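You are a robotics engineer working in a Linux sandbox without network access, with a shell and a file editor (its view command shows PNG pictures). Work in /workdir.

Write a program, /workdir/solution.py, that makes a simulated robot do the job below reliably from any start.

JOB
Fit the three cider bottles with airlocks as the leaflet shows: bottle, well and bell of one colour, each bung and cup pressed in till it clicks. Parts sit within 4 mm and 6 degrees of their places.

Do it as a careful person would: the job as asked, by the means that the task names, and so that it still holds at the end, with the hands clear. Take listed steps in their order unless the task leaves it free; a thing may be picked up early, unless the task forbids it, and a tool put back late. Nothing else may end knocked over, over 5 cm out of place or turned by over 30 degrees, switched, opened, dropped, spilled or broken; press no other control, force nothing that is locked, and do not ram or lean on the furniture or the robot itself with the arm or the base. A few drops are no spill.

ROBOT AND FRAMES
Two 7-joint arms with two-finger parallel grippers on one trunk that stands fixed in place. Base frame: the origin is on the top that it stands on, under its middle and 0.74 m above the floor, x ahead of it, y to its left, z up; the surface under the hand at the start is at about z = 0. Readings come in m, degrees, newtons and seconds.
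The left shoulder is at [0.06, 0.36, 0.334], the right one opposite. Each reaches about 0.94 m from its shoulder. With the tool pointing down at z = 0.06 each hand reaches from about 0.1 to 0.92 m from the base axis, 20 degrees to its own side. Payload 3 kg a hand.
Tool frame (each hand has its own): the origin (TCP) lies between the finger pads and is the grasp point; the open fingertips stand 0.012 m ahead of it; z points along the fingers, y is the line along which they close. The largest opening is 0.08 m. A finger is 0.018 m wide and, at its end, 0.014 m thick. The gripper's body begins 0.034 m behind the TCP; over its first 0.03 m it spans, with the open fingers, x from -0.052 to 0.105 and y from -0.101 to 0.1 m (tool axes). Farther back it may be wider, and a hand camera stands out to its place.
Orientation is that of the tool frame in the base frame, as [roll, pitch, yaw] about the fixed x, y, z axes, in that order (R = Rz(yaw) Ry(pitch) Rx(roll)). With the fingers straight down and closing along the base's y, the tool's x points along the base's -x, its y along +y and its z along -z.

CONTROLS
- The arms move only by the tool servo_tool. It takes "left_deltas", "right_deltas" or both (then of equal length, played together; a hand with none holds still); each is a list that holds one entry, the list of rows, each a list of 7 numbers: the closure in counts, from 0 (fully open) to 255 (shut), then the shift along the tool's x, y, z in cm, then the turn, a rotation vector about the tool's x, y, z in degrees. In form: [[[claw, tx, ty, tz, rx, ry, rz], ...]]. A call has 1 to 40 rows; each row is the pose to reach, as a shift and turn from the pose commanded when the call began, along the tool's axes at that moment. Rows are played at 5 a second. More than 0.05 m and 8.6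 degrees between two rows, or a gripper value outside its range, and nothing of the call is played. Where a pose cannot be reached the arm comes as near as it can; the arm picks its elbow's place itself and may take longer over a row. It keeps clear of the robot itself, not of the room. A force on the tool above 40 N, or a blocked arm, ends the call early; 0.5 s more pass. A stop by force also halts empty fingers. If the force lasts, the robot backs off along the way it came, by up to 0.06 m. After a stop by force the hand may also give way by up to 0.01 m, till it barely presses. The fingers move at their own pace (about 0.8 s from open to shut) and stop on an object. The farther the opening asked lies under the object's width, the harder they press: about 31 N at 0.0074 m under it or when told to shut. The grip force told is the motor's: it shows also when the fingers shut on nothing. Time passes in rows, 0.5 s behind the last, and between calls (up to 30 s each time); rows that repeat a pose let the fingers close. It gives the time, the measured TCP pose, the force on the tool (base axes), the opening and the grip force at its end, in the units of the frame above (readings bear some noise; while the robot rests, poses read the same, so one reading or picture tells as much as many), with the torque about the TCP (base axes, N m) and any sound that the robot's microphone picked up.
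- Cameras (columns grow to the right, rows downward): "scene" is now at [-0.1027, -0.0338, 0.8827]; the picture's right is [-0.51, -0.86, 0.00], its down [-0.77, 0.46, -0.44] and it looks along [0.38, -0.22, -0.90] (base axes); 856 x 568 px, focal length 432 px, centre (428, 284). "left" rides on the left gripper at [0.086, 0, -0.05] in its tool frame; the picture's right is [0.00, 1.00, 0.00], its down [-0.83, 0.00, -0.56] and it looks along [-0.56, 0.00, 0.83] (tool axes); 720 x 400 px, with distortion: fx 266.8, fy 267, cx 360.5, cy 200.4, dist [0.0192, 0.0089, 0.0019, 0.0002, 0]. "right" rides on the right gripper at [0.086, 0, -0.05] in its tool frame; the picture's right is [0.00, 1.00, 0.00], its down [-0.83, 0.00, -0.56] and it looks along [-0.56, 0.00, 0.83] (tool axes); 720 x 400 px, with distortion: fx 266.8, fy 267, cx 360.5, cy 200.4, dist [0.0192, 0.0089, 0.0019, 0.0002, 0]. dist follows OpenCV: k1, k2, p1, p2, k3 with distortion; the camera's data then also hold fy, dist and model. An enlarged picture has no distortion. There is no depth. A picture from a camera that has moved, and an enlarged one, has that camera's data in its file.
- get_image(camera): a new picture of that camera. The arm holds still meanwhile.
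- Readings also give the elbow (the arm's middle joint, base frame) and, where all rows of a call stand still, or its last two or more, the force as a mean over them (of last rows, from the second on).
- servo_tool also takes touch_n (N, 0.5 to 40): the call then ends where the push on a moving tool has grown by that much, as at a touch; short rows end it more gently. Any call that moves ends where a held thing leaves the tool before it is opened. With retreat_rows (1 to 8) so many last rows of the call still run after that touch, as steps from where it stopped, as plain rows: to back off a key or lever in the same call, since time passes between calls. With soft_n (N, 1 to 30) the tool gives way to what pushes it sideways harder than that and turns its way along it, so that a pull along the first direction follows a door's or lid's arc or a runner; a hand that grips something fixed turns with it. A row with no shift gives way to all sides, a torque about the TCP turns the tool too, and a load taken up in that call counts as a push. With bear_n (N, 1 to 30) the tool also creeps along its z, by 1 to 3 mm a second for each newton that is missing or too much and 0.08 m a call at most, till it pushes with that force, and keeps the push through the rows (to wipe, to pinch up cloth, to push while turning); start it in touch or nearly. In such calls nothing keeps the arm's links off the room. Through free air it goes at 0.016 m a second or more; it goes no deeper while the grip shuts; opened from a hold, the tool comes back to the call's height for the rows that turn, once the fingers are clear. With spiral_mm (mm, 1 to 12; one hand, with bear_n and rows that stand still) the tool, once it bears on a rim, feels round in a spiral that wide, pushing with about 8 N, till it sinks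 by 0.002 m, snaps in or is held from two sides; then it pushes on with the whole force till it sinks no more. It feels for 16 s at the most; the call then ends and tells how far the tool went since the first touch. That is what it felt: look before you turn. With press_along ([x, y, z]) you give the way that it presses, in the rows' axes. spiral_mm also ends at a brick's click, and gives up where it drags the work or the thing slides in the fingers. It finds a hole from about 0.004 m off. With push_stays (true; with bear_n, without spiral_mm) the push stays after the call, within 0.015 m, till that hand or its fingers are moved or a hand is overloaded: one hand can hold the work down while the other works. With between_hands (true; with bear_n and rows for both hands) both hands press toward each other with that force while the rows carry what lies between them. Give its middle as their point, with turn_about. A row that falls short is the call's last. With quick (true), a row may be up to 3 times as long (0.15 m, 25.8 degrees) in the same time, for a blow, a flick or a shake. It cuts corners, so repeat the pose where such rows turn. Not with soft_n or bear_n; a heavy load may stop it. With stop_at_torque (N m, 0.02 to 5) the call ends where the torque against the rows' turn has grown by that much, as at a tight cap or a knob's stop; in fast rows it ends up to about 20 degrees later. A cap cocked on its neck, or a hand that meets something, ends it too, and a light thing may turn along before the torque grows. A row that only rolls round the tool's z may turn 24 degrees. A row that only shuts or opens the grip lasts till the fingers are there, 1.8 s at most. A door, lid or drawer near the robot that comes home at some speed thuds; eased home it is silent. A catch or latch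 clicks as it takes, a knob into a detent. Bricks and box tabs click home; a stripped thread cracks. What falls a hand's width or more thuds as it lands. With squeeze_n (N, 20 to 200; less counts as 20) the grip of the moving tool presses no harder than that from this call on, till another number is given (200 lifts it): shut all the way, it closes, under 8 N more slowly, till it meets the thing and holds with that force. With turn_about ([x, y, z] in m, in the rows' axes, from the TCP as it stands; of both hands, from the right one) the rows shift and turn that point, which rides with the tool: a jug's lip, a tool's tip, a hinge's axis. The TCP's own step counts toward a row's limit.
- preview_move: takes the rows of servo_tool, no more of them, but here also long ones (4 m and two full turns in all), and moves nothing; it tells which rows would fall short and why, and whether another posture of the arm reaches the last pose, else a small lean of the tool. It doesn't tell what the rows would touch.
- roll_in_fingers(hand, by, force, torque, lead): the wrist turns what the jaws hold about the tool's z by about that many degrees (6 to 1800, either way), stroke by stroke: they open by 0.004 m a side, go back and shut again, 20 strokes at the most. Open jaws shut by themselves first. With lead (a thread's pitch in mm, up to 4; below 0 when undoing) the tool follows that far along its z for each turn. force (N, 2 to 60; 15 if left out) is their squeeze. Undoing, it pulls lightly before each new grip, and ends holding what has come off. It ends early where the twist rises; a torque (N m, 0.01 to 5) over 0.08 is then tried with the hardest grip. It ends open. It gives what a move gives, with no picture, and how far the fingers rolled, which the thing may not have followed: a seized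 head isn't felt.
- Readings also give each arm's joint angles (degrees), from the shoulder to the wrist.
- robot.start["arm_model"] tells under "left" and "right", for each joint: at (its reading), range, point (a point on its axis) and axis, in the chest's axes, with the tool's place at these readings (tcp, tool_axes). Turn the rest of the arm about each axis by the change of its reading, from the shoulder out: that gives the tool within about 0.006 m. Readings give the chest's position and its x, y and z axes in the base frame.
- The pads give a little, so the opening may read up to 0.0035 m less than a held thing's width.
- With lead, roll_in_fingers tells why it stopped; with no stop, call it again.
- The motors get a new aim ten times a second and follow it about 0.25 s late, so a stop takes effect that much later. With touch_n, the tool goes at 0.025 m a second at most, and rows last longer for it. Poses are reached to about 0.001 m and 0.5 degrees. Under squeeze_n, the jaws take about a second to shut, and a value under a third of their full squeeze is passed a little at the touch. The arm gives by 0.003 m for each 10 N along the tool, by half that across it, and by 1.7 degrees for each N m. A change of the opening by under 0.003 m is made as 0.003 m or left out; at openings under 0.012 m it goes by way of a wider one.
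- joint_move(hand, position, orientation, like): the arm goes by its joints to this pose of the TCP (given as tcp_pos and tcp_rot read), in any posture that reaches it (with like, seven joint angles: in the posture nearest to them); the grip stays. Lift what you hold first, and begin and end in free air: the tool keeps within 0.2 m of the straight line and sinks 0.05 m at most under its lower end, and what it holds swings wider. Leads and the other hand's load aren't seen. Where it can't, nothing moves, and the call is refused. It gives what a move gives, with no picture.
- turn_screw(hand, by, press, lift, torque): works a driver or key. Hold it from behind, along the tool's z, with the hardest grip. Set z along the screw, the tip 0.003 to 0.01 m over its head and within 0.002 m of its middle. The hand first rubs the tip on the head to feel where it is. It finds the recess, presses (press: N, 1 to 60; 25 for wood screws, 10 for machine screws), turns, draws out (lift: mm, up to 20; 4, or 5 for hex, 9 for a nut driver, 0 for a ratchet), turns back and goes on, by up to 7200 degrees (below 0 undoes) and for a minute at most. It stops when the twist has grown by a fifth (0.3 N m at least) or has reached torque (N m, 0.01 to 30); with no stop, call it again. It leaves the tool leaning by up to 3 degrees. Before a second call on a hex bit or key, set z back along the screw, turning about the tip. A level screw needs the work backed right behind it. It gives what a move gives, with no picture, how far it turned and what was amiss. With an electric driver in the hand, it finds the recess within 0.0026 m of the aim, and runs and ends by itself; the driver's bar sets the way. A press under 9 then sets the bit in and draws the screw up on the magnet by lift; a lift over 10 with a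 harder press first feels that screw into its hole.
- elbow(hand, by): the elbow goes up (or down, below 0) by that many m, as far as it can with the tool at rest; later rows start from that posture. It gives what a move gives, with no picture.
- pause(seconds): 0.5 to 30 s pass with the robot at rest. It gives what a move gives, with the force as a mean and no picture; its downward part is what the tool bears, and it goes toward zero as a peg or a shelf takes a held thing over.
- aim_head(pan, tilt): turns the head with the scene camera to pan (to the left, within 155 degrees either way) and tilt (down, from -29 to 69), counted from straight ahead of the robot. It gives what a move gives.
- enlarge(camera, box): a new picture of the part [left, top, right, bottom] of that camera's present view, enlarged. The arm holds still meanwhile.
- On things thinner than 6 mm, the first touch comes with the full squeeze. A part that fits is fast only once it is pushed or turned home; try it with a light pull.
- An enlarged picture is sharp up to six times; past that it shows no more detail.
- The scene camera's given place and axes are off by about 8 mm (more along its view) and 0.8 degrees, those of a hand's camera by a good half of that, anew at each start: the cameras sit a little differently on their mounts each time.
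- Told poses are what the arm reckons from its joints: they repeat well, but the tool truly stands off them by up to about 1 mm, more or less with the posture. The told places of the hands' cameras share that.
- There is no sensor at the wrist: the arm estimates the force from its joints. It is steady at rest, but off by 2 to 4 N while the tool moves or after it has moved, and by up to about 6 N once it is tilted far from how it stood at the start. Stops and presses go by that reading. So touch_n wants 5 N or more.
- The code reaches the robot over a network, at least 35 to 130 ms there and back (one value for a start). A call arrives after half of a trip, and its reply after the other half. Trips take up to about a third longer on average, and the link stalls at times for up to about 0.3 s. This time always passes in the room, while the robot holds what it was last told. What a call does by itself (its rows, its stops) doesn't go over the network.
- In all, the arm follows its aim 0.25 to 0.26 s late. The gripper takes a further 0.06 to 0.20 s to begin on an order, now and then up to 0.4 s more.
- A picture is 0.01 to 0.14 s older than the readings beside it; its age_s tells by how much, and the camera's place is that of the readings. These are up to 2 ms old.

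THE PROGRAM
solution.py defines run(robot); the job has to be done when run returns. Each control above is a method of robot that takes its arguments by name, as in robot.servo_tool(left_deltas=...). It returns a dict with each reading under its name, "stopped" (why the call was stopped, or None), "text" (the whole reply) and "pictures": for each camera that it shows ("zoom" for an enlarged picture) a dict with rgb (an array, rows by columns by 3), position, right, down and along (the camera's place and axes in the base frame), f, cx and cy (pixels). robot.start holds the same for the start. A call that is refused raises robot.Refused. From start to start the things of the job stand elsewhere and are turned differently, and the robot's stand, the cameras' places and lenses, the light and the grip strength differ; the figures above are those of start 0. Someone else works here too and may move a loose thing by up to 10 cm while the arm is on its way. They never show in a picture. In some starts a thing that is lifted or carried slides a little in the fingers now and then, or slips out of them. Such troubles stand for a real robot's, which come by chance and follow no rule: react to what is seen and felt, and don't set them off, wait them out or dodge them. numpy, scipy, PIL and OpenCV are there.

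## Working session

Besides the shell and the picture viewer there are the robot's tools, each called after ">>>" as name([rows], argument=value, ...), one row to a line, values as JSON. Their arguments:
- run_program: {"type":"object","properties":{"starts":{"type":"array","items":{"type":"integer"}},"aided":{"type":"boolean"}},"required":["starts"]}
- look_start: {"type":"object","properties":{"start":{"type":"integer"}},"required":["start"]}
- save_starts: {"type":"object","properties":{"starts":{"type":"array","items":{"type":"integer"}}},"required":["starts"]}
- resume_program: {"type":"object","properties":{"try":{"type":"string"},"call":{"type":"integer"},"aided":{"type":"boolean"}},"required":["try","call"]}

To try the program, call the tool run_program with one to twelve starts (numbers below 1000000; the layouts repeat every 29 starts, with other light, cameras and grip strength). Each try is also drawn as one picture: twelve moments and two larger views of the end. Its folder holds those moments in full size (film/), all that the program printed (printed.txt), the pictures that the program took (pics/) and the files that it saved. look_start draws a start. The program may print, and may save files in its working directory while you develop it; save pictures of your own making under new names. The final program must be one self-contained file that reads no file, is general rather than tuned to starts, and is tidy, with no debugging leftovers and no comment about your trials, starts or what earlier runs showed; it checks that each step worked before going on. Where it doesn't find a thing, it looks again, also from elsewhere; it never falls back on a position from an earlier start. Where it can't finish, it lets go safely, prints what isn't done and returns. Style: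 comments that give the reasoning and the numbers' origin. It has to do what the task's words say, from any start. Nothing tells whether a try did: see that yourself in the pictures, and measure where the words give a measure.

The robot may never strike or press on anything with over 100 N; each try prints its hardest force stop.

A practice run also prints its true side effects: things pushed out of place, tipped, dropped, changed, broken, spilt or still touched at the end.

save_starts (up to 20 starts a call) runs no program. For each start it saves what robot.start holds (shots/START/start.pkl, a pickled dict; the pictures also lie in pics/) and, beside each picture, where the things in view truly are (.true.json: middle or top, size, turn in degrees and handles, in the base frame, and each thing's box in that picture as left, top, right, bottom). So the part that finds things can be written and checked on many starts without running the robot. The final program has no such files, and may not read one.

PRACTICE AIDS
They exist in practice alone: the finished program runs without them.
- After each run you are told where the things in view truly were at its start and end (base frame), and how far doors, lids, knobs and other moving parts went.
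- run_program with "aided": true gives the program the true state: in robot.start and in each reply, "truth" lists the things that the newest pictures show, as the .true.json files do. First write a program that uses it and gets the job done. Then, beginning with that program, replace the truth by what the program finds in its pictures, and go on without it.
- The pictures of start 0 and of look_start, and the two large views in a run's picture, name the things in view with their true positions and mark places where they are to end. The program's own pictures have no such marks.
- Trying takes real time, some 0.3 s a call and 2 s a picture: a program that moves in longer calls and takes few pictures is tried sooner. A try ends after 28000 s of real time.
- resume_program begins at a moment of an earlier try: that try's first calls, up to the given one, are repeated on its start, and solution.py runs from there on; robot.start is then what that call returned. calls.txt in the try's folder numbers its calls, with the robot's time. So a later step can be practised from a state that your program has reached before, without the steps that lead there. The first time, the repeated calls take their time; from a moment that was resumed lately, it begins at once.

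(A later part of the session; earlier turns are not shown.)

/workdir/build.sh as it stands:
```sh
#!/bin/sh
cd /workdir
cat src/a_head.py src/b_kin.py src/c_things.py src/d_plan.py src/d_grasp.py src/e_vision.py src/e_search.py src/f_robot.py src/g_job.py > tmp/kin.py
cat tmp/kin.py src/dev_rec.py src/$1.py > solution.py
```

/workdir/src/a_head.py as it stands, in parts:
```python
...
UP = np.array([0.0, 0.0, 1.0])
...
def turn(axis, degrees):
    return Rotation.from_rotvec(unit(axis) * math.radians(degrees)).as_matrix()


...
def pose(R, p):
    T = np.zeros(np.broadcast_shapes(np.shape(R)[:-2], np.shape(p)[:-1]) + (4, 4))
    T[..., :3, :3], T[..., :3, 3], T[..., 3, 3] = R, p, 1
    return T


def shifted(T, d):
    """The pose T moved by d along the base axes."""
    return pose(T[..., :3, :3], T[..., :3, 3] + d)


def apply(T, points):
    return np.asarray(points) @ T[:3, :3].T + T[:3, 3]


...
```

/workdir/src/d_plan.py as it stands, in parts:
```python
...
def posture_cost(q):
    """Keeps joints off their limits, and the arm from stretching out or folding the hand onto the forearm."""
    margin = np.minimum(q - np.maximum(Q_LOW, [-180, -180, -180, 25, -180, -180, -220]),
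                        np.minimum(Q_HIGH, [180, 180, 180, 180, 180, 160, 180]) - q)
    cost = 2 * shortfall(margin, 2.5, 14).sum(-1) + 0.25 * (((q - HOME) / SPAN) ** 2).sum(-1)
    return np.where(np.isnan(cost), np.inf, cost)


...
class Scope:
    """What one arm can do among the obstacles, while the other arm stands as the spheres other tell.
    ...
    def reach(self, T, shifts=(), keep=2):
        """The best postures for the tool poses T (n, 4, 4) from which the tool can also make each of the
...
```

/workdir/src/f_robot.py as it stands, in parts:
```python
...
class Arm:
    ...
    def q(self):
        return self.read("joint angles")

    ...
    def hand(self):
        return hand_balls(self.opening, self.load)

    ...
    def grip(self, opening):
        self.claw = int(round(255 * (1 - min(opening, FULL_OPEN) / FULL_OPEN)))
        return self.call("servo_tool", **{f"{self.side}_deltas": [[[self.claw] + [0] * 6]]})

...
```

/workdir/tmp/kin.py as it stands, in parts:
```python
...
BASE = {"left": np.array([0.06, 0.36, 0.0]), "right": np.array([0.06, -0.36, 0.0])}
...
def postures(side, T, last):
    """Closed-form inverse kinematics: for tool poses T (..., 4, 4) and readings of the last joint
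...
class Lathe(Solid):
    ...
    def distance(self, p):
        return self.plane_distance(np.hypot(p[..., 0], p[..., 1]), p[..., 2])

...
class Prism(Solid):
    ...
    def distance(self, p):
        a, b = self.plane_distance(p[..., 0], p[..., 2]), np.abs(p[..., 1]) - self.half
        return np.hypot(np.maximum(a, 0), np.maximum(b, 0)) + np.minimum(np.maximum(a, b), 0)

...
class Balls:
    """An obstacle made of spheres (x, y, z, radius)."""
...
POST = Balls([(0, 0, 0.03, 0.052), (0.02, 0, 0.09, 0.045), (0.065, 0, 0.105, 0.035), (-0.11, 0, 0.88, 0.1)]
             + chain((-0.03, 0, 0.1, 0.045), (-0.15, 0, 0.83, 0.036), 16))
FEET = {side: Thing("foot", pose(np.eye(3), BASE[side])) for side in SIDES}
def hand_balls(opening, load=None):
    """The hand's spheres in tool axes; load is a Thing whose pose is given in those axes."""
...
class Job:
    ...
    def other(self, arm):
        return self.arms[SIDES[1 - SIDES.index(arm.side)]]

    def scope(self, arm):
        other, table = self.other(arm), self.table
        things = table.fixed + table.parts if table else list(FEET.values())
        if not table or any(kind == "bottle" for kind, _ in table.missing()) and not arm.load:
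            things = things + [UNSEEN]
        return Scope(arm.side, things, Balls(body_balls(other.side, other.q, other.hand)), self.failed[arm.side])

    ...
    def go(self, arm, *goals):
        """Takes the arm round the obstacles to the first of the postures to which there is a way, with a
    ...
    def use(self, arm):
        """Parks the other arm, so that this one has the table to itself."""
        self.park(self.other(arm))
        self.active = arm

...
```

```bash
cd /workdir; sort -k2 -n tmp/mem.txt | tail -1; pkill -f "sleep 60"; for s in 146 149; do echo == $s; grep -v "relocate\|held\|proud\|line_up\|TOUCH\|survey\|snap" runs/021_start$s/printed.txt | cut -c1-200 | sed "s/the arm would meet the robot's body/BODY/; s/no clear posture reaches the last pose from here/NCP/" | awk '/MOVE bung/{f=1} f' | head -44 | cut -c1-150; done
```

```text
22:14:59 1566 18
== 146
[255] MOVE bung at [ 0.379 -0.431  0.016] tilt 0 -> green right cost 0.7 slant -15 h 26.5 cpu 64
[286] t=341 enter True short [-0.  -0.   7.9] F [ 0.  -1.1 -5.7]
[294] press 30 steps 8 above floor 8.3 F [-0.4  0.5 -5.3]
[297] MOVE bung at [0.341 0.009 0.016] tilt 0 -> yellow right cost 2.0 slant -30 h 26.5 cpu 69
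[328] press 11 steps 6 above floor 0.8 F [-0.4 -1.2 -5.4]
[328] t=378 enter True short [-1.  -0.   7.8] F [-0.4 -1.2 -5.4]
[335] press 30 steps 7 above floor 6.8 F [ 0.1 -0.3 -3.9]
[338] MOVE bung at [ 0.173 -0.337  0.016] tilt 0 -> red left cost 4.4 slant -30 h 30.0 cpu 71
[359] REFUSED joint_move it found no way there; nothing moved
[361] REFUSED joint_move it found no way there; nothing moved
[363] REFUSED joint_move it found no way there; nothing moved
Trying anew: the left arm refuses a move: it found no way there; nothing moved.
[363] MOVE bung at [ 0.173 -0.337  0.016] tilt 0 -> red left cost 4.4 slant -30 h 30.0 cpu 72
[372] preview_move ["left hand would fall short: row 2 (row 2: BODY; short by 0.016 m and 0.0 degrees; NCP; it does with the
Trying anew: the left arm cannot move straight on.
[373] MOVE bung at [ 0.175 -0.336  0.016] tilt 0 -> red left cost 5.4 slant 45 h 33.5 cpu 74
[386] preview_move ["left hand would fall short: row 1, 2 (row 1: BODY; short by 0.003 m and 0.0 degrees; NCP; it does with 
Trying anew: the left arm cannot move straight on.
[387] MOVE bung at [ 0.174 -0.336  0.016] tilt 0 -> red left cost 6.9 slant -30 h 30.0 cpu 75
[400] preview_move ["left hand would fall short: row 2 (row 2: BODY; short by 0.018 m and 0.0 degrees; NCP; it does with the
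Trying anew: the left arm cannot move straight on.
[401] MOVE bung at [ 0.175 -0.337  0.016] tilt 0 -> [0.302 0.38  0.033] left cost 7.4 slant -30 h 30.0 cpu 79
[404] REFUSED joint_move it found no way there; nothing moved
[406] REFUSED joint_move it found no way there; nothing moved
[407] REFUSED joint_move it found no way there; nothing moved
Trying anew: the left arm refuses a move: it found no way there; nothing moved.
[407] MOVE bung at [ 0.175 -0.337  0.016] tilt 0 -> [0.305 0.378 0.036] left cost 8.1 slant 45 h 33.5 cpu 83
[422] preview_move ["left hand would fall short: row 1, 2 (row 1: BODY; short by 0.003 m and 0.0 degrees; NCP; it does with 
Trying anew: the left arm cannot move straight on.
[423] MOVE bung at [ 0.174 -0.336  0.016] tilt 0 -> red right cost 8.2 slant 45 h 33.5 cpu 87
[448] preview_move ["right hand would fall short: row 1, 2 (row 1: BODY; short by 0.005 m and 0.0 degrees; NCP)"]
Trying anew: the right arm cannot move straight on.
[449] MOVE bung at [ 0.174 -0.337  0.016] tilt 0 -> [0.302 0.38  0.033] left cost 10.4 slant -30 h 30.0 cpu 91
[475] preview_move ["left hand would fall short: row 2 (row 2: BODY; short by 0.016 m and 0.0 degrees; NCP; it does with the
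Trying anew: the left arm cannot move straight on.
[476] MOVE bung at [ 0.175 -0.336  0.016] tilt 0 -> red left cost 5.6 slant 45 h 33.5 cpu 93
[487] preview_move ["left hand would fall short: row 2 (row 2: BODY; short by 0.019 m and 0.0 degrees; NCP; it does with the
Trying anew: the left arm cannot move straight on.
[488] MOVE bung at [ 0.174 -0.336  0.016] tilt 0 -> [0.305 0.378 0.036] left cost 8.4 slant 45 h 33.5 cpu 97
[495] preview_move ["left hand would fall short: row 2 (row 2: BODY; short by 0.019 m and 0.0 degrees; NCP; it does with the
Trying anew: the left arm cannot move straight on.
[496] MOVE bung at [ 0.174 -0.336  0.016] tilt 0 -> [0.302 0.38  0.033] left cost 10.4 slant -30 h 30.0 cpu 101
[506] REFUSED joint_move it found no way there; nothing moved
[508] REFUSED joint_move it found no way there; nothing moved
== 149
[65] MOVE bung at [ 0.195 -0.339  0.014] tilt 79 -> [0.248 0.175 0.024] right cost 10.3 slant -75 h 27.8 cpu 38
[81] preview_move ["right hand would fall short: row 1, 2, 3 (row 1: BODY; short by 0.015 m and 1.0 degrees; NCP; it does wi
Trying anew: the right arm cannot move straight on.
[82] MOVE cup at [ 0.297 -0.299  0.019] tilt 90 -> [0.279 0.164 0.027] left cost 6.2 slant -75 h 13.3 cpu 42
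[116] MOVE cup at [ 0.178 -0.251  0.019] tilt 90 -> [0.261 0.176 0.026] left cost 3.8 slant -60 h 40.5 cpu 47
[131] preview_move ["left hand would fall short: row 2 (row 2: BODY; short by 0.012 m and 0.0 degrees; NCP; it does with the
Trying anew: the left arm cannot move straight on.
[132] MOVE bung at [ 0.195 -0.337  0.016] tilt 79 -> [0.248 0.175 0.024] right cost 12.5 slant -75 h 27.8 cpu 52
[159] preview_move ["right hand would fall short: row 1, 2, 3 (row 1: BODY; short by 0.014 m and 1.0 degrees; NCP; it does w
Trying anew: the right arm cannot move straight on.
[160] MOVE cup at [ 0.298 -0.297  0.019] tilt 90 -> [0.235 0.188 0.022] right cost 5.6 slant 90 h 12.0 cpu 56
Trying anew: the cup lies otherwise than planned for.
[165] MOVE cup at [ 0.178 -0.251  0.019] tilt 90 -> [0.261 0.178 0.027] left cost 5.4 slant 75 h 39.3 cpu 60
[212] MOVE cup at [ 0.295 -0.3    0.019] tilt 90 -> [0.281 0.294 0.026] right cost 5.6 slant -60 h 54.5 cpu 71
Trying anew: the cup lies otherwise than planned for.
[236] MOVE cup at [ 0.297 -0.298  0.019] tilt 90 -> [0.272 0.278 0.027] right cost 6.0 slant -75 h 74.3 cpu 78
[266] MOVE yellow bottle at [0.413 0.041 0.083] tilt 0 -> yellow left cost 0.6 slant 0 h 156.0 cpu 81
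[306] t=402 enter True short [1.2 0.  0.9] F [-1.3  0.  -3.8]
[309] MOVE red bottle at [0.445 0.209 0.084] tilt 0 -> red left cost 0.4 slant 0 h 156.0 cpu 83
[338] t=435 enter True short [ 0.5 -0.5  0.2] F [ 0.2  0.5 -3.7]
[341] MOVE green bottle at [0.033 0.182 0.084] tilt 0 -> green right cost 1.3 slant -30 h 156.0 cpu 85
[372] servo_tool ['right hand out of reach, approached as far as the arm can: row 8 (row 8: the arm would meet the other arm; short by 0.016 m and 0.0
[385] servo_tool ['the right tool went since the first touch: [-0.0028, -0.0042, 0.0002]']
[386] t=505 enter True short [-2.3 -3.2  0.8] F [1.7 1.3 0.2]
[389] MOVE bung at [ 0.347 -0.136  0.014] tilt 65 -> green left cost 3.0 slant 60 h 26.5 cpu 92
[435] press 11 steps 4 above floor 9.7 F [-2.8 -2.1  0.9]
[437] t=574 enter True short [3.2 2.4 7.7] F [-2.9  0.5 -2.8]
[443] press 30 steps 6 above floor 8.7 F [-2.6 -1.5 -5.4]
[446] MOVE bung at [ 0.22  -0.34   0.027] tilt 32 -> red left cost 4.4 slant -45 h 30.0 cpu 97
[455] REFUSED joint_move it found no way there; nothing moved
[456] REFUSED joint_move it found no way there; nothing moved
[457] REFUSED joint_move it found no way there; nothing moved
Trying anew: the left arm refuses a move: it found no way there; nothing moved.
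[457] MOVE bung at [ 0.22  -0.34   0.027] tilt 32 -> red right cost 4.8 slant 75 h 31.3 cpu 101
[503] press 11 steps 5 above floor 0.0 F [ 2.4 -0.1 -0.3]
[503] t=647 enter True short [0.5 0.7 7. ] F [ 2.4 -0.1 -0.3]
[509] press 30 steps 6 above floor 6.6 F [3.6 0.7 4.7]
[512] MOVE bung at [ 0.195 -0.338  0.014] tilt 79 -> [0.437 0.259 0.024] right cost 15.7 slant -75 h 27.8 cpu 109
Trying anew: the bung lies otherwise than planned for.
[527] MOVE bung at [ 0.191 -0.342  0.015] tilt 90 -> [0.449 0.264 0.024] right cost 10.8 slant -105 h 21.2 cpu 115
[539] REFUSED joint_move it found no way there; nothing moved
[541] REFUSED joint_move it found no way there; nothing moved
[542] REFUSED joint_move it found no way there; nothing moved
Trying anew: the right arm refuses a move: it found no way there; nothing moved.
```

```bash
cd /workdir
cat > src/p10.py <<'EOF'


def run(robot):
    import json
    job = Job(robot); rng = np.random.default_rng(1); out = open('probe.jsonl', 'w')
    def rows(arm, Ts):
        r = []
        for T in Ts:
            D = np.linalg.inv(arm.T) @ T
            r.append([arm.claw] + np.r_[D[:3, 3] * 100, Rotation.from_matrix(D[:3, :3]).as_rotvec(degrees=True)].tolist())
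        return {f'{arm.side}_deltas': [r]}
    for side, base, n in (('left', 'right', 260), ('right', 'right', 200), ('left', 'post', 100)):
        arm = job.arms[side]; job.use(arm)
        c = BASE[base] if base in BASE else np.zeros(3)
        home = pose(turn(UP, 180) @ turn([1, 0, 0], 180), c + [0.3, 0.1 if side == 'left' else 0, 0.36])
        i, cost, (q,) = job.scope(arm).reach(home[None]); job.go(arm, q[np.argmin(cost)])
        for opening in (0.08, 0.035):
            arm.grip(opening); k = 0
            body = FEET[base] if base in BASE else POST
            while k < n // 2:
                az = rng.uniform(-30, 110) if side == 'left' and base == 'right' else rng.uniform(-110, 110)
                out_ = turn(UP, az) @ [1, 0, 0]
                p = c + out_ * rng.uniform(0.07, 0.2) + UP * (rng.uniform(0.012, 0.04) if rng.random() < 0.7 else rng.uniform(0.04, 0.17))
                R = turn(np.cross(UP, turn(UP, rng.normal(0, 45)) @ out_), rng.uniform(0, 70)) @ turn(UP, rng.uniform(0, 360)) @ turn([1, 0, 0], 180)
                T = pose(R, p); hand = hand_balls(opening); pts = apply(T, hand[:, :3])
                gap = (body.distance(pts) - hand[:, 3]).min()
                if not -0.005 < gap < 0.04 or (pts[:, 2] - hand[:, 3]).min() < 0: continue
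                S = Scope(side, [], Balls([(0, 0, 9, 0.01)]))
                if not np.isfinite(posture_cost(postures(side, T, np.arange(-200, 115, 9.0)))).any(): continue
                try: text = robot.preview_move(**rows(arm, [shifted(T, 0.13 * out_ + 0.1 * UP), shifted(T, 0.08 * out_), T]))['text']
                except robot.Refused as e: text = 'REFUSED ' + str(e)
                k += 1
                out.write(json.dumps(dict(side=side, base=base, w=opening, T=T.tolist(), gap=gap, q=arm.q.tolist(), qo=job.other(arm).q.tolist(), text=text)) + '\n'); out.flush()
EOF
./build.sh p10
```

```text
(no output)
```

>>> run_program(starts=[146], aided=true)

```text
start 146: the program ran to its end; ended at 76 s after 600 calls; force stops 0; side effects: none; picture: runs/022_start146/film.png
truly, at the start (base frame, m): green cider bottle middle [0.253, 0.358, 0.084], turned -2.0 degrees; green airlock bell middle [0.403, -0.113, 0.028], turned 174.0 degrees; yellow cider bottle middle [0.401, 0.441, 0.084], turned -63.0 degrees; yellow airlock bell middle [0.265, -0.06, 0.044], turned 130.0 degrees; red cider bottle middle [0.138, 0.183, 0.084], turned 158.0 degrees; red airlock bell middle [0.177, -0.172, 0.028], turned 123.0 degrees; rubber bung middle [0.38, -0.429, 0.016], turned 34.0 degrees; airlock cup middle [0.407, 0.157, 0.019], turned -153.0 degrees; rubber bung middle [0.34, 0.01, 0.016], turned -51.0 degrees; airlock cup middle [0.145, -0.087, 0.019], turned 111.0 degrees; rubber bung middle [0.174, -0.336, 0.016], turned -19.0 degrees; airlock cup middle [0.163, -0.267, 0.019], turned -106.0 degrees; leaflet middle [0.602, 0.102, 0.133], turned -101.0 degrees
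truly, at the end (base frame, m): green cider bottle middle [0.253, 0.358, 0.084], turned -2.0 degrees; green airlock bell middle [0.403, -0.113, 0.028], turned 174.0 degrees; yellow cider bottle middle [0.401, 0.441, 0.084], turned -63.0 degrees; yellow airlock bell middle [0.265, -0.06, 0.044], turned 130.0 degrees; red cider bottle middle [0.138, 0.183, 0.084], turned 158.0 degrees; red airlock bell middle [0.177, -0.172, 0.028], turned 123.0 degrees; rubber bung middle [0.38, -0.429, 0.016], turned 34.0 degrees; airlock cup middle [0.407, 0.157, 0.019], turned -153.0 degrees; rubber bung middle [0.34, 0.01, 0.016], turned -51.0 degrees; airlock cup middle [0.145, -0.087, 0.019], turned 111.0 degrees; rubber bung middle [0.174, -0.336, 0.016], turned -19.0 degrees; airlock cup middle [0.163, -0.267, 0.019], turned -106.0 degrees; leaflet middle [0.602, 0.102, 0.133], turned -101.0 degrees
```

```bash
cd /workdir; wc -l src/*.py; cat build.sh
```

```text
    56 src/a_head.py
    66 src/b_kin.py
   255 src/c_things.py
   141 src/d_grasp.py
   188 src/d_plan.py
    46 src/dev_main.py
    23 src/dev_rec.py
   346 src/e_search.py
   265 src/e_vision.py
   157 src/f_robot.py
   531 src/g_job.py
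    16 src/p1.py
    33 src/p10.py
    40 src/p2.py
    70 src/p3.py
     7 src/p4.py
    20 src/p5.py
    17 src/p6.py
    20 src/p7.py
    22 src/p8.py
    32 src/p9.py
    62 src/probe_util.py
  2413 total
#!/bin/sh
cd /workdir
cat src/a_head.py src/b_kin.py src/c_things.py src/d_plan.py src/d_grasp.py src/e_vision.py src/e_search.py src/f_robot.py src/g_job.py > tmp/kin.py
cat tmp/kin.py src/dev_rec.py src/$1.py > solution.py
```

```bash
cd /workdir; cat src/a_head.py src/b_kin.py src/c_things.py
```

```text
import copy
import heapq
import itertools
import math
import re
from collections import namedtuple

import cv2
import numpy as np
from scipy.optimize import least_squares
from scipy.sparse.csgraph import dijkstra
from scipy.spatial.distance import cdist
from scipy.spatial.transform import Rotation

UP = np.array([0.0, 0.0, 1.0])
SIDES = ("left", "right")


def unit(v):
    v = np.asarray(v, float)
    return v / np.maximum(np.linalg.norm(v, axis=-1, keepdims=True), 1e-12)


def turn(axis, degrees):
    return Rotation.from_rotvec(unit(axis) * math.radians(degrees)).as_matrix()


def angle_between(a, b):
    return math.degrees(math.acos(np.clip(unit(a) @ unit(b), -1, 1)))


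def pose(R, p):
    T = np.zeros(np.broadcast_shapes(np.shape(R)[:-2], np.shape(p)[:-1]) + (4, 4))
    T[..., :3, :3], T[..., :3, 3], T[..., 3, 3] = R, p, 1
    return T


def shifted(T, d):
    """The pose T moved by d along the base axes."""
    return pose(T[..., :3, :3], T[..., :3, 3] + d)


def apply(T, points):
    return np.asarray(points) @ T[:3, :3].T + T[:3, 3]


def across(axis):
    """Two unit vectors square to the axis and to each other."""
    u = unit(np.cross(axis, UP if abs(axis[2]) < 0.9 else [1.0, 0, 0]))
    return u, np.cross(axis, u)


def pointing(axis):
    """A rotation that takes z to the axis."""
    return np.stack([*across(axis), axis], 1)


# ---------------------------------------------------------------- kinematics
# Link table (modified Denavit-Hartenberg: a, d, twist) as read off robot.start["arm_model"].
LINKS = [(0, 0.334, 0), (0, 0, -90), (0, 0.316, 90), (0.0825, 0, 90),
         (-0.0825, 0.384, -90), (0, 0, 90), (0.088, 0.207, 90)]
BASE = {"left": np.array([0.06, 0.36, 0.0]), "right": np.array([0.06, -0.36, 0.0])}
# Table angle = sign * reading + offset; the left arm counts its rolling joints the other way round.
SIGN = {"left": np.array([-1, 1, -1, -1, -1, -1, -1]), "right": np.array([1, 1, 1, -1, 1, -1, 1])}
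OFFSET = np.array([0, 0, 0, 0, 0, 180, 180])
Q_LOW = np.array([-164, -99, -164, 6, -164, -33, -209.0])
Q_HIGH = np.array([164, 99, 164, 174, 164, 179, 119.0])


def link(i, theta):
    a, d, twist = LINKS[i]
    ca, sa = round(math.cos(math.radians(twist))), round(math.sin(math.radians(twist)))
    c, s = np.cos(theta), np.sin(theta)
    T = np.zeros(np.shape(theta) + (4, 4))
    T[..., 0, 0], T[..., 0, 1], T[..., 0, 3] = c, -s, a
    T[..., 1, 0], T[..., 1, 1], T[..., 1, 2], T[..., 1, 3] = s * ca, c * ca, -sa, -sa * d
    T[..., 2, 0], T[..., 2, 1], T[..., 2, 2], T[..., 2, 3] = s * sa, c * sa, ca, ca * d
    T[..., 3, 3] = 1
    return T


def frames(side, q):
    """The seven link frames for joint readings q (..., 7); the last one is the tool's."""
    theta = np.radians(SIGN[side] * np.asarray(q, float) + OFFSET)
    T, out = pose(np.eye(3), BASE[side]), []
    for i in range(7):
        T = T @ link(i, theta[..., i])
        out.append(T)
    return np.stack(out, -3)


def postures(side, T, last):
    """Closed-form inverse kinematics: for tool poses T (..., 4, 4) and readings of the last joint
    (...), the four postures (..., 4, 7), NaN where there is none within the joints' ranges."""
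    t7 = np.radians(SIGN[side][6] * last + OFFSET[6])
    T6 = T @ np.linalg.inv(link(6, t7))
    R6 = T6[..., :3, :3]
    v = np.einsum("...ji,...j->...i", R6, BASE[side] + [0, 0, LINKS[0][1]] - T6[..., :3, 3])
    d3, a, d5 = LINKS[2][1], LINKS[3][0], LINKS[4][1]
    upper, fore = math.hypot(d3, a), math.hypot(d5, a)
    out = []
    with np.errstate(invalid="ignore"):
        # The distance from shoulder to wrist fixes the elbow, ...
        inner = np.arccos((upper ** 2 + fore ** 2 - (v ** 2).sum(-1)) / (2 * upper * fore))
        t4 = inner + math.atan2(d3, a) + math.atan2(d5, a) - 2 * np.pi
        wx = a - a * np.cos(t4) - d3 * np.sin(t4)
        wy = -d5 + a * np.sin(t4) - d3 * np.cos(t4)
        # ... the shoulder's bearing from the wrist fixes joints 5 and 6, and the rest turns the shoulder.
        s5 = np.arcsin(v[..., 2] / wx)
        for t5 in (s5, np.pi - s5):
            t6 = np.arctan2(wy, wx * np.cos(t5)) - np.arctan2(v[..., 1], v[..., 0])
            R = R6 @ np.swapaxes((link(3, t4) @ link(4, t5) @ link(5, t6))[..., :3, :3], -1, -2)
            for k in (1, -1):
                t1 = np.arctan2(k * R[..., 1, 2], k * R[..., 0, 2])
                t2 = k * np.arccos(np.clip(R[..., 2, 2], -1, 1))
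                t3 = np.arctan2(k * R[..., 2, 1], -k * R[..., 2, 0])
                out.append(np.stack(np.broadcast_arrays(t1, t2, t3, t4, t5, t6, t7), -1))
        q = (np.degrees(np.stack(out, -2)) - OFFSET) * SIGN[side]
        q = (q - Q_LOW) % 360 + Q_LOW
        q[~(q <= Q_HIGH).all(-1)] = np.nan
    return q

# ---------------------------------------------------------------- shapes
class Solid:
    """A solid that is given by a plane outline in mm; distances to the outline are kept in a table."""

    def __init__(self, outline, cell):
        self.outline, self.cell = np.array(outline, float) / 1000, cell
        self.low, self.high = self.outline.min(0) - 0.03, self.outline.max(0) + 0.03
        axes = [np.arange(a, b + cell, cell) for a, b in zip(self.low, self.high)]
        p = np.stack(np.meshgrid(*axes, indexing="ij"), -1)
        distance, inside = np.full(p.shape[:2], np.inf), np.zeros(p.shape[:2], bool)
        for a, b in zip(self.outline, np.roll(self.outline, -1, 0)):
            if a[1] != b[1]:
                crossing = a[0] + (p[..., 1] - a[1]) * (b[0] - a[0]) / (b[1] - a[1])
                inside ^= ((a[1] > p[..., 1]) != (b[1] > p[..., 1])) & (p[..., 0] < crossing)
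            if a[0] or b[0]:
                t = np.clip((p - a) @ (b - a) / ((b - a) @ (b - a)), 0, 1)
                distance = np.minimum(distance, np.linalg.norm(p - a - t[..., None] * (b - a), axis=-1))
        self.table = np.where(inside, -distance, distance)

    def plane_distance(self, u, v):
        p = np.stack([u, v], -1)
        near = np.clip(p, self.low, self.high)
        index = np.rint((near - self.low) / self.cell).astype(int)
        d = self.table[index[..., 0], index[..., 1]]
        return np.where(d > 0, np.sqrt(d ** 2 + ((p - near) ** 2).sum(-1)), d)


class Lathe(Solid):
    """An outline (radius, height), run anticlockwise and turned about z."""

    def __init__(self, outline, cell=0.0004):
        super().__init__(outline, cell)
        r, (h0, h1) = self.outline[:, 0].max(), (self.outline[:, 1].min(), self.outline[:, 1].max())
        self.box = np.array([[-r, -r, h0], [r, r, h1]])

    def distance(self, p):
        return self.plane_distance(np.hypot(p[..., 0], p[..., 1]), p[..., 2])

    def skin(self, spacing):
        """Points all over its surface."""
        rings = []
        for a, b in zip(self.outline, np.roll(self.outline, -1, 0)):
            for r, h in np.linspace(a, b, 1 + int(np.linalg.norm(b - a) / spacing), endpoint=False):
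                angles = np.linspace(0, 2 * np.pi, 1 + int(2 * np.pi * r / spacing), endpoint=False)
                rings.append(np.stack([r * np.cos(angles), r * np.sin(angles), np.full_like(angles, h)], 1))
        return np.concatenate(rings)

    def edges(self, eye, spacing):
        """Points and tangents on the lines that a picture from the eye may show: the rings at the
        outline's corners, and the two limbs of each cone between them."""
        points, tangents = [], []
        before, after = np.roll(self.outline, 1, 0), np.roll(self.outline, -1, 0)
        for last, (r, h), (r2, h2) in zip(before, self.outline, after):
            if r > 0 and (r2, h2) != (r, h) and angle_between([r, h] - last, [r2 - r, h2 - h]) > 25:
                a = np.linspace(0, 2 * np.pi, max(8, int(2 * np.pi * r / spacing)), endpoint=False)
                points.append(np.stack([r * np.cos(a), r * np.sin(a), np.full_like(a, h)], 1))
                tangents.append(np.stack([-np.sin(a), np.cos(a), 0 * a], 1))
            if h2 > h and r > 0:
                cosine = (r + (eye[2] - h) * (r2 - r) / (h2 - h)) / max(math.hypot(eye[0], eye[1]), 1e-6)
                count = int(round(math.hypot(r2 - r, h2 - h) / spacing))
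                for way in (1, -1) if abs(cosine) < 0.97 and count else ():
                    a = math.atan2(eye[1], eye[0]) + way * math.acos(cosine)
                    start = np.array([r * math.cos(a), r * math.sin(a), h])
                    line = np.array([r2 * math.cos(a), r2 * math.sin(a), h2]) - start
                    points.append(start + (np.arange(count)[:, None] + 0.5) / count * line)
                    tangents.append(np.tile(unit(line), (count, 1)))
        return np.concatenate(points), np.concatenate(tangents)


class Prism(Solid):
    """An outline (x, z), drawn out along y to the given length in mm."""

    def __init__(self, outline, length):
        super().__init__(outline, 0.001)
        self.half = length / 2000
        (x0, z0), (x1, z1) = self.outline.min(0), self.outline.max(0)
        self.box = np.array([[x0, -self.half, z0], [x1, self.half, z1]])

    def distance(self, p):
        a, b = self.plane_distance(p[..., 0], p[..., 2]), np.abs(p[..., 1]) - self.half
        return np.hypot(np.maximum(a, 0), np.maximum(b, 0)) + np.minimum(np.maximum(a, b), 0)

    def edges(self, eye, spacing):
        points, tangents = [], []
        for (x, z), (x2, z2) in zip(self.outline, np.roll(self.outline, -1, 0)):
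            for y, end in ((-self.half, (x2, -self.half, z2)), (self.half, (x2, self.half, z2)),
                           (-self.half, (x, self.half, z))):
                line = np.subtract(end, (x, y, z))
                count = int(np.linalg.norm(line) / spacing / 2)
                points.append((x, y, z) + (np.arange(count)[:, None] + 0.5) / max(count, 1) * line)
                tangents.append(np.tile(unit(line), (count, 1)))
        return np.concatenate(points), np.concatenate(tangents)


def slab(width, length, height):
    return Prism([(-width / 2, 0), (width / 2, 0), (width / 2, height), (-width / 2, height)], length)


def tube(inner, outer, height):
    return Lathe([(inner, 0), (outer, 0), (outer, height), (inner, height)])


def at(solid, x=0.0, y=0.0, z=0.0):
    return solid, np.array([x, y, z])


# Sizes in mm, measured in close-up pictures. A part's z runs from its foot to its top, as it is fitted.
WELL = Lathe([(30.5, 0), (38.5, 0), (38.5, 26), (34, 26), (30.5, 21)])
WELL_PITCH, RACK_TOP, BOARD_TOP = 0.1, 0.016, 0.015
SOCKETS = ((-0.076, tube(9.5, 16, 16)), (-0.001, tube(12.5, 19, 16)), (0.074, tube(5, 12, 16)))
SOLIDS = {
    "bottle": [at(Lathe([(0, 0), (26, 0), (28.5, 5), (28.5, 103), (26, 118), (13, 148), (13, 158), (14.3, 160),
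                         (14.3, 166), (13, 168), (0, 168)])), at(tube(28, 29, 51), z=0.049)],
    "bung": [at(Lathe([(4.7, 0), (7.3, 0), (9, 4), (9, 15), (15.5, 15), (15.5, 32), (6.2, 32), (4.7, 29)]))],
    "cup": [at(Lathe([(0, 0), (2.8, 0), (4.3, 3), (4.3, 15), (8.7, 15), (8.7, 23), (18.7, 31), (18.7, 77),
                      (16.5, 77), (16.5, 33), (0, 33)]))],
    "bell": [at(Lathe([(10, 0), (12, 0), (12, 22), (15.5, 28), (15.5, 36), (20.5, 36), (20.5, 40), (9, 40),
                       (9, 56), (0, 56), (0, 34), (10, 34)]))],
    "rack": [at(slab(110, 320, 16))] + [at(WELL, y=k * WELL_PITCH, z=RACK_TOP) for k in (-1, 0, 1)],
    "board": [at(slab(230, 230, 15))] + [at(s, x, y, BOARD_TOP) for x, s in SOCKETS for y in (-0.075, 0, 0.075)],
    "leaflet": [at(Prism([(-96, 0), (96, 0), (55, 265)], 420))],
    "foot": [at(Prism([(-155, 0), (75, 0), (75, 18), (-155, 18)], 190)),
             at(Prism([(-155, 0), (0, 0), (0, 140), (-60, 140), (-155, 85)], 150)),
             at(Lathe([(0, 0), (80, 0), (58, 140), (58, 270), (0, 270)], 0.002))],
}
COLOURS = ("green", "yellow", "red")
ORDER = ("bottle", "bung", "cup", "bell")  # the leaflet's steps
DEPTHS = {"bottle": 0.026, "bung": 0.015, "cup": 0.015, "bell": 0.036}  # how deep each sits in what is under it
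# Extra room kept round what a touch would topple, and round the robot, whose own guard stops the arm early.
BERTHS = {"leaflet": 0.012, "bottle": 0.008, "foot": 0.008}


class Thing:
    """Something on the table: its kind, its colour if that matters, and the pose T of its foot."""

    def __init__(self, kind, T, colour=None):
        self.kind, self.T, self.colour, self.solids = kind, T, colour, SOLIDS[kind]
        corners = np.concatenate([solid.box + offset for solid, offset in self.solids])
        self.middle, self.size = (corners.min(0) + corners.max(0)) / 2, np.ptp(corners, axis=0)
        self.radius = np.linalg.norm(self.size) / 2
        self.berth = BERTHS.get(kind, 0.0) if T[2, 3] < RACK_TOP / 2 else 0.0  # a well keeps a bottle from toppling

    def __str__(self):
        return f"{self.colour} {self.kind}" if self.colour else self.kind

    @property
    def centre(self):
        return apply(self.T, self.middle)

    @property
    def axis(self):
        return unit(self.T[:3, 2])

    def moved(self, T):
        return Thing(self.kind, T, self.colour)

    def distance(self, points):
        p = apply(np.linalg.inv(self.T), points)
        return np.min([solid.distance(p - offset) for solid, offset in self.solids], 0)

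    def edges(self, eye, spacing):
        """Points and tangents, in the thing's own axes, on its lines as seen from the eye."""
        eye = apply(np.linalg.inv(self.T), eye)
        lines = [(solid.edges(eye - offset, spacing), offset) for solid, offset in self.solids]
        return np.concatenate([p + offset for (p, _), offset in lines]), np.concatenate([t for (_, t), _ in lines])

    def hides(self, points, eye):
        """Which of the points it hides from the eye, found by marching along the lines of sight."""
        hidden, rays = np.zeros(len(points), bool), unit(eye - points)
        nearest = ((self.centre - points) * rays).sum(1)
        aside = np.linalg.norm(points + rays * nearest[:, None] - self.centre, axis=1)
        close = np.flatnonzero((aside < self.radius) & (nearest > -self.radius))
        way = np.maximum(nearest[close] - self.radius, 0.0015)
        for step in range(12 if len(close) else 0):
            d = self.distance(points[close] + rays[close] * way[:, None])
            hidden[close] |= d < -0.0005
            way += np.maximum(d, 0.001 + step * self.radius / 120)
        return hidden


class Balls:
    """An obstacle made of spheres (x, y, z, radius)."""
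    berth = BERTHS["foot"]

    def __init__(self, balls):
        self.balls = np.asarray(balls, float)
        self.centre = self.balls[:, :3].mean(0)
        self.radius = (np.linalg.norm(self.balls[:, :3] - self.centre, axis=1) + self.balls[:, 3]).max()

    def distance(self, points):
        return (cdist(points, self.balls[:, :3]) - self.balls[:, 3]).min(1)


def chain(start, end, count):
    return np.linspace(start, end, count).tolist()


# Spheres (x, y, z, radius) that cover the first six links, each in its link's frame.
LINK_BALLS = [
    [(0, -0.07, 0, 0.062), (0, -0.04, -0.06, 0.06), (0, 0, -0.13, 0.06)],
    [(0, 0, 0.07, 0.062), (0, -0.06, 0.04, 0.06), (0, -0.12, 0.01, 0.06), (0, -0.18, 0, 0.058)],
    [(0, 0, -0.08, 0.062), (0.04, 0.03, -0.035, 0.062), (0.0825, 0.058, 0, 0.06)],
    [(0, 0, 0.058, 0.06), (-0.04, 0.04, 0.03, 0.062), (-0.0825, 0.09, 0, 0.062)],
    [(0, 0, -0.23, 0.062), (0, 0.04, -0.18, 0.055), (0, 0.07, -0.135, 0.043), (0, 0.085, -0.09, 0.038),
     (0, 0.088, -0.045, 0.043), (0, 0.082, 0, 0.053)],
    [(0, 0, 0, 0.056), (0.045, 0.01, 0, 0.052), (0.088, 0.036, 0, 0.048), (0.088, -0.015, 0, 0.048)],
]
ARM_BALLS = np.concatenate(LINK_BALLS)
ARM_LINK = np.repeat(np.arange(6), [len(balls) for balls in LINK_BALLS])
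# The gripper in tool axes: body, flange, the box opposite the camera, the camera and its stalk.
PALM_BALLS = np.array(
    chain((0, -0.085, -0.053, 0.02), (0, 0.085, -0.053, 0.02), 9)
    + chain((0, -0.075, -0.08, 0.029), (0, 0.075, -0.08, 0.029), 5)
    + [(0, 0, -0.135, 0.048), (0, -0.062, -0.13, 0.03)]
    + [(-0.043, y, z, 0.011) for y in (-0.008, 0.008) for z in (-0.052, -0.08)]
    + [(0.091, 0, -0.066, 0.026), (0.06, 0, -0.085, 0.014), (0.04, 0, -0.098, 0.014)])
WIDEST = [0, 8, 9, 13, 15, 20]  # those that stand out far enough to meet the own arm
# One finger, with y counted from its pad: 18 mm wide, 15 mm thick at the tip, 27 mm at the root.
FINGER_BALLS = np.array(
    [(x, y, z, 0.003) for x in (-0.0058, 0, 0.0058) for y in (0.003, 0.012) for z in (0.009, 0.001, -0.007)]
    + [(0, 0.012, -0.017, 0.011), (0, 0.016, -0.028, 0.012)])
PAD = 0.003  # the pads' middle lies this far ahead of the TCP
# The post of the head, with its foot and bracket, and the head.
POST = Balls([(0, 0, 0.03, 0.052), (0.02, 0, 0.09, 0.045), (0.065, 0, 0.105, 0.035), (-0.11, 0, 0.88, 0.1)]
             + chain((-0.03, 0, 0.1, 0.045), (-0.15, 0, 0.83, 0.036), 16))
FEET = {side: Thing("foot", pose(np.eye(3), BASE[side])) for side in SIDES}


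def hand_balls(opening, load=None):
    """The hand's spheres in tool axes; load is a Thing whose pose is given in those axes."""
    finger = FINGER_BALLS + [0, opening / 2, 0, 0]
    balls = [PALM_BALLS, finger, finger * [1, -1, 1, 1]]
    if load is not None:
        r, height = load.size[0] / 2, load.size[2]
        heights = np.linspace(r * 0.6, height - r * 0.6, 2 + int(height / r))
        balls.append(np.c_[apply(load.T, np.outer(heights, UP)), np.full(len(heights), r * 1.15)])
    return np.concatenate(balls)


def carried(T, points):
    """Points (n, 3) taken along by each of the poses T (..., 4, 4)."""
    return points @ np.swapaxes(T[..., :3, :3], -1, -2) + T[..., None, :3, 3]


def arm_centres(F):
    """The centres of ARM_BALLS for link frames F."""
    return np.concatenate([carried(F[..., i, :, :], ARM_BALLS[ARM_LINK == i, :3]) for i in range(6)], -2)


def body_balls(side, q, hand):
    """All spheres of one arm and its hand, in the base frame."""
    F = frames(side, q)
    return np.concatenate([np.c_[arm_centres(F), ARM_BALLS[:, 3]], np.c_[apply(F[6], hand[:, :3]), hand[:, 3]]])
```

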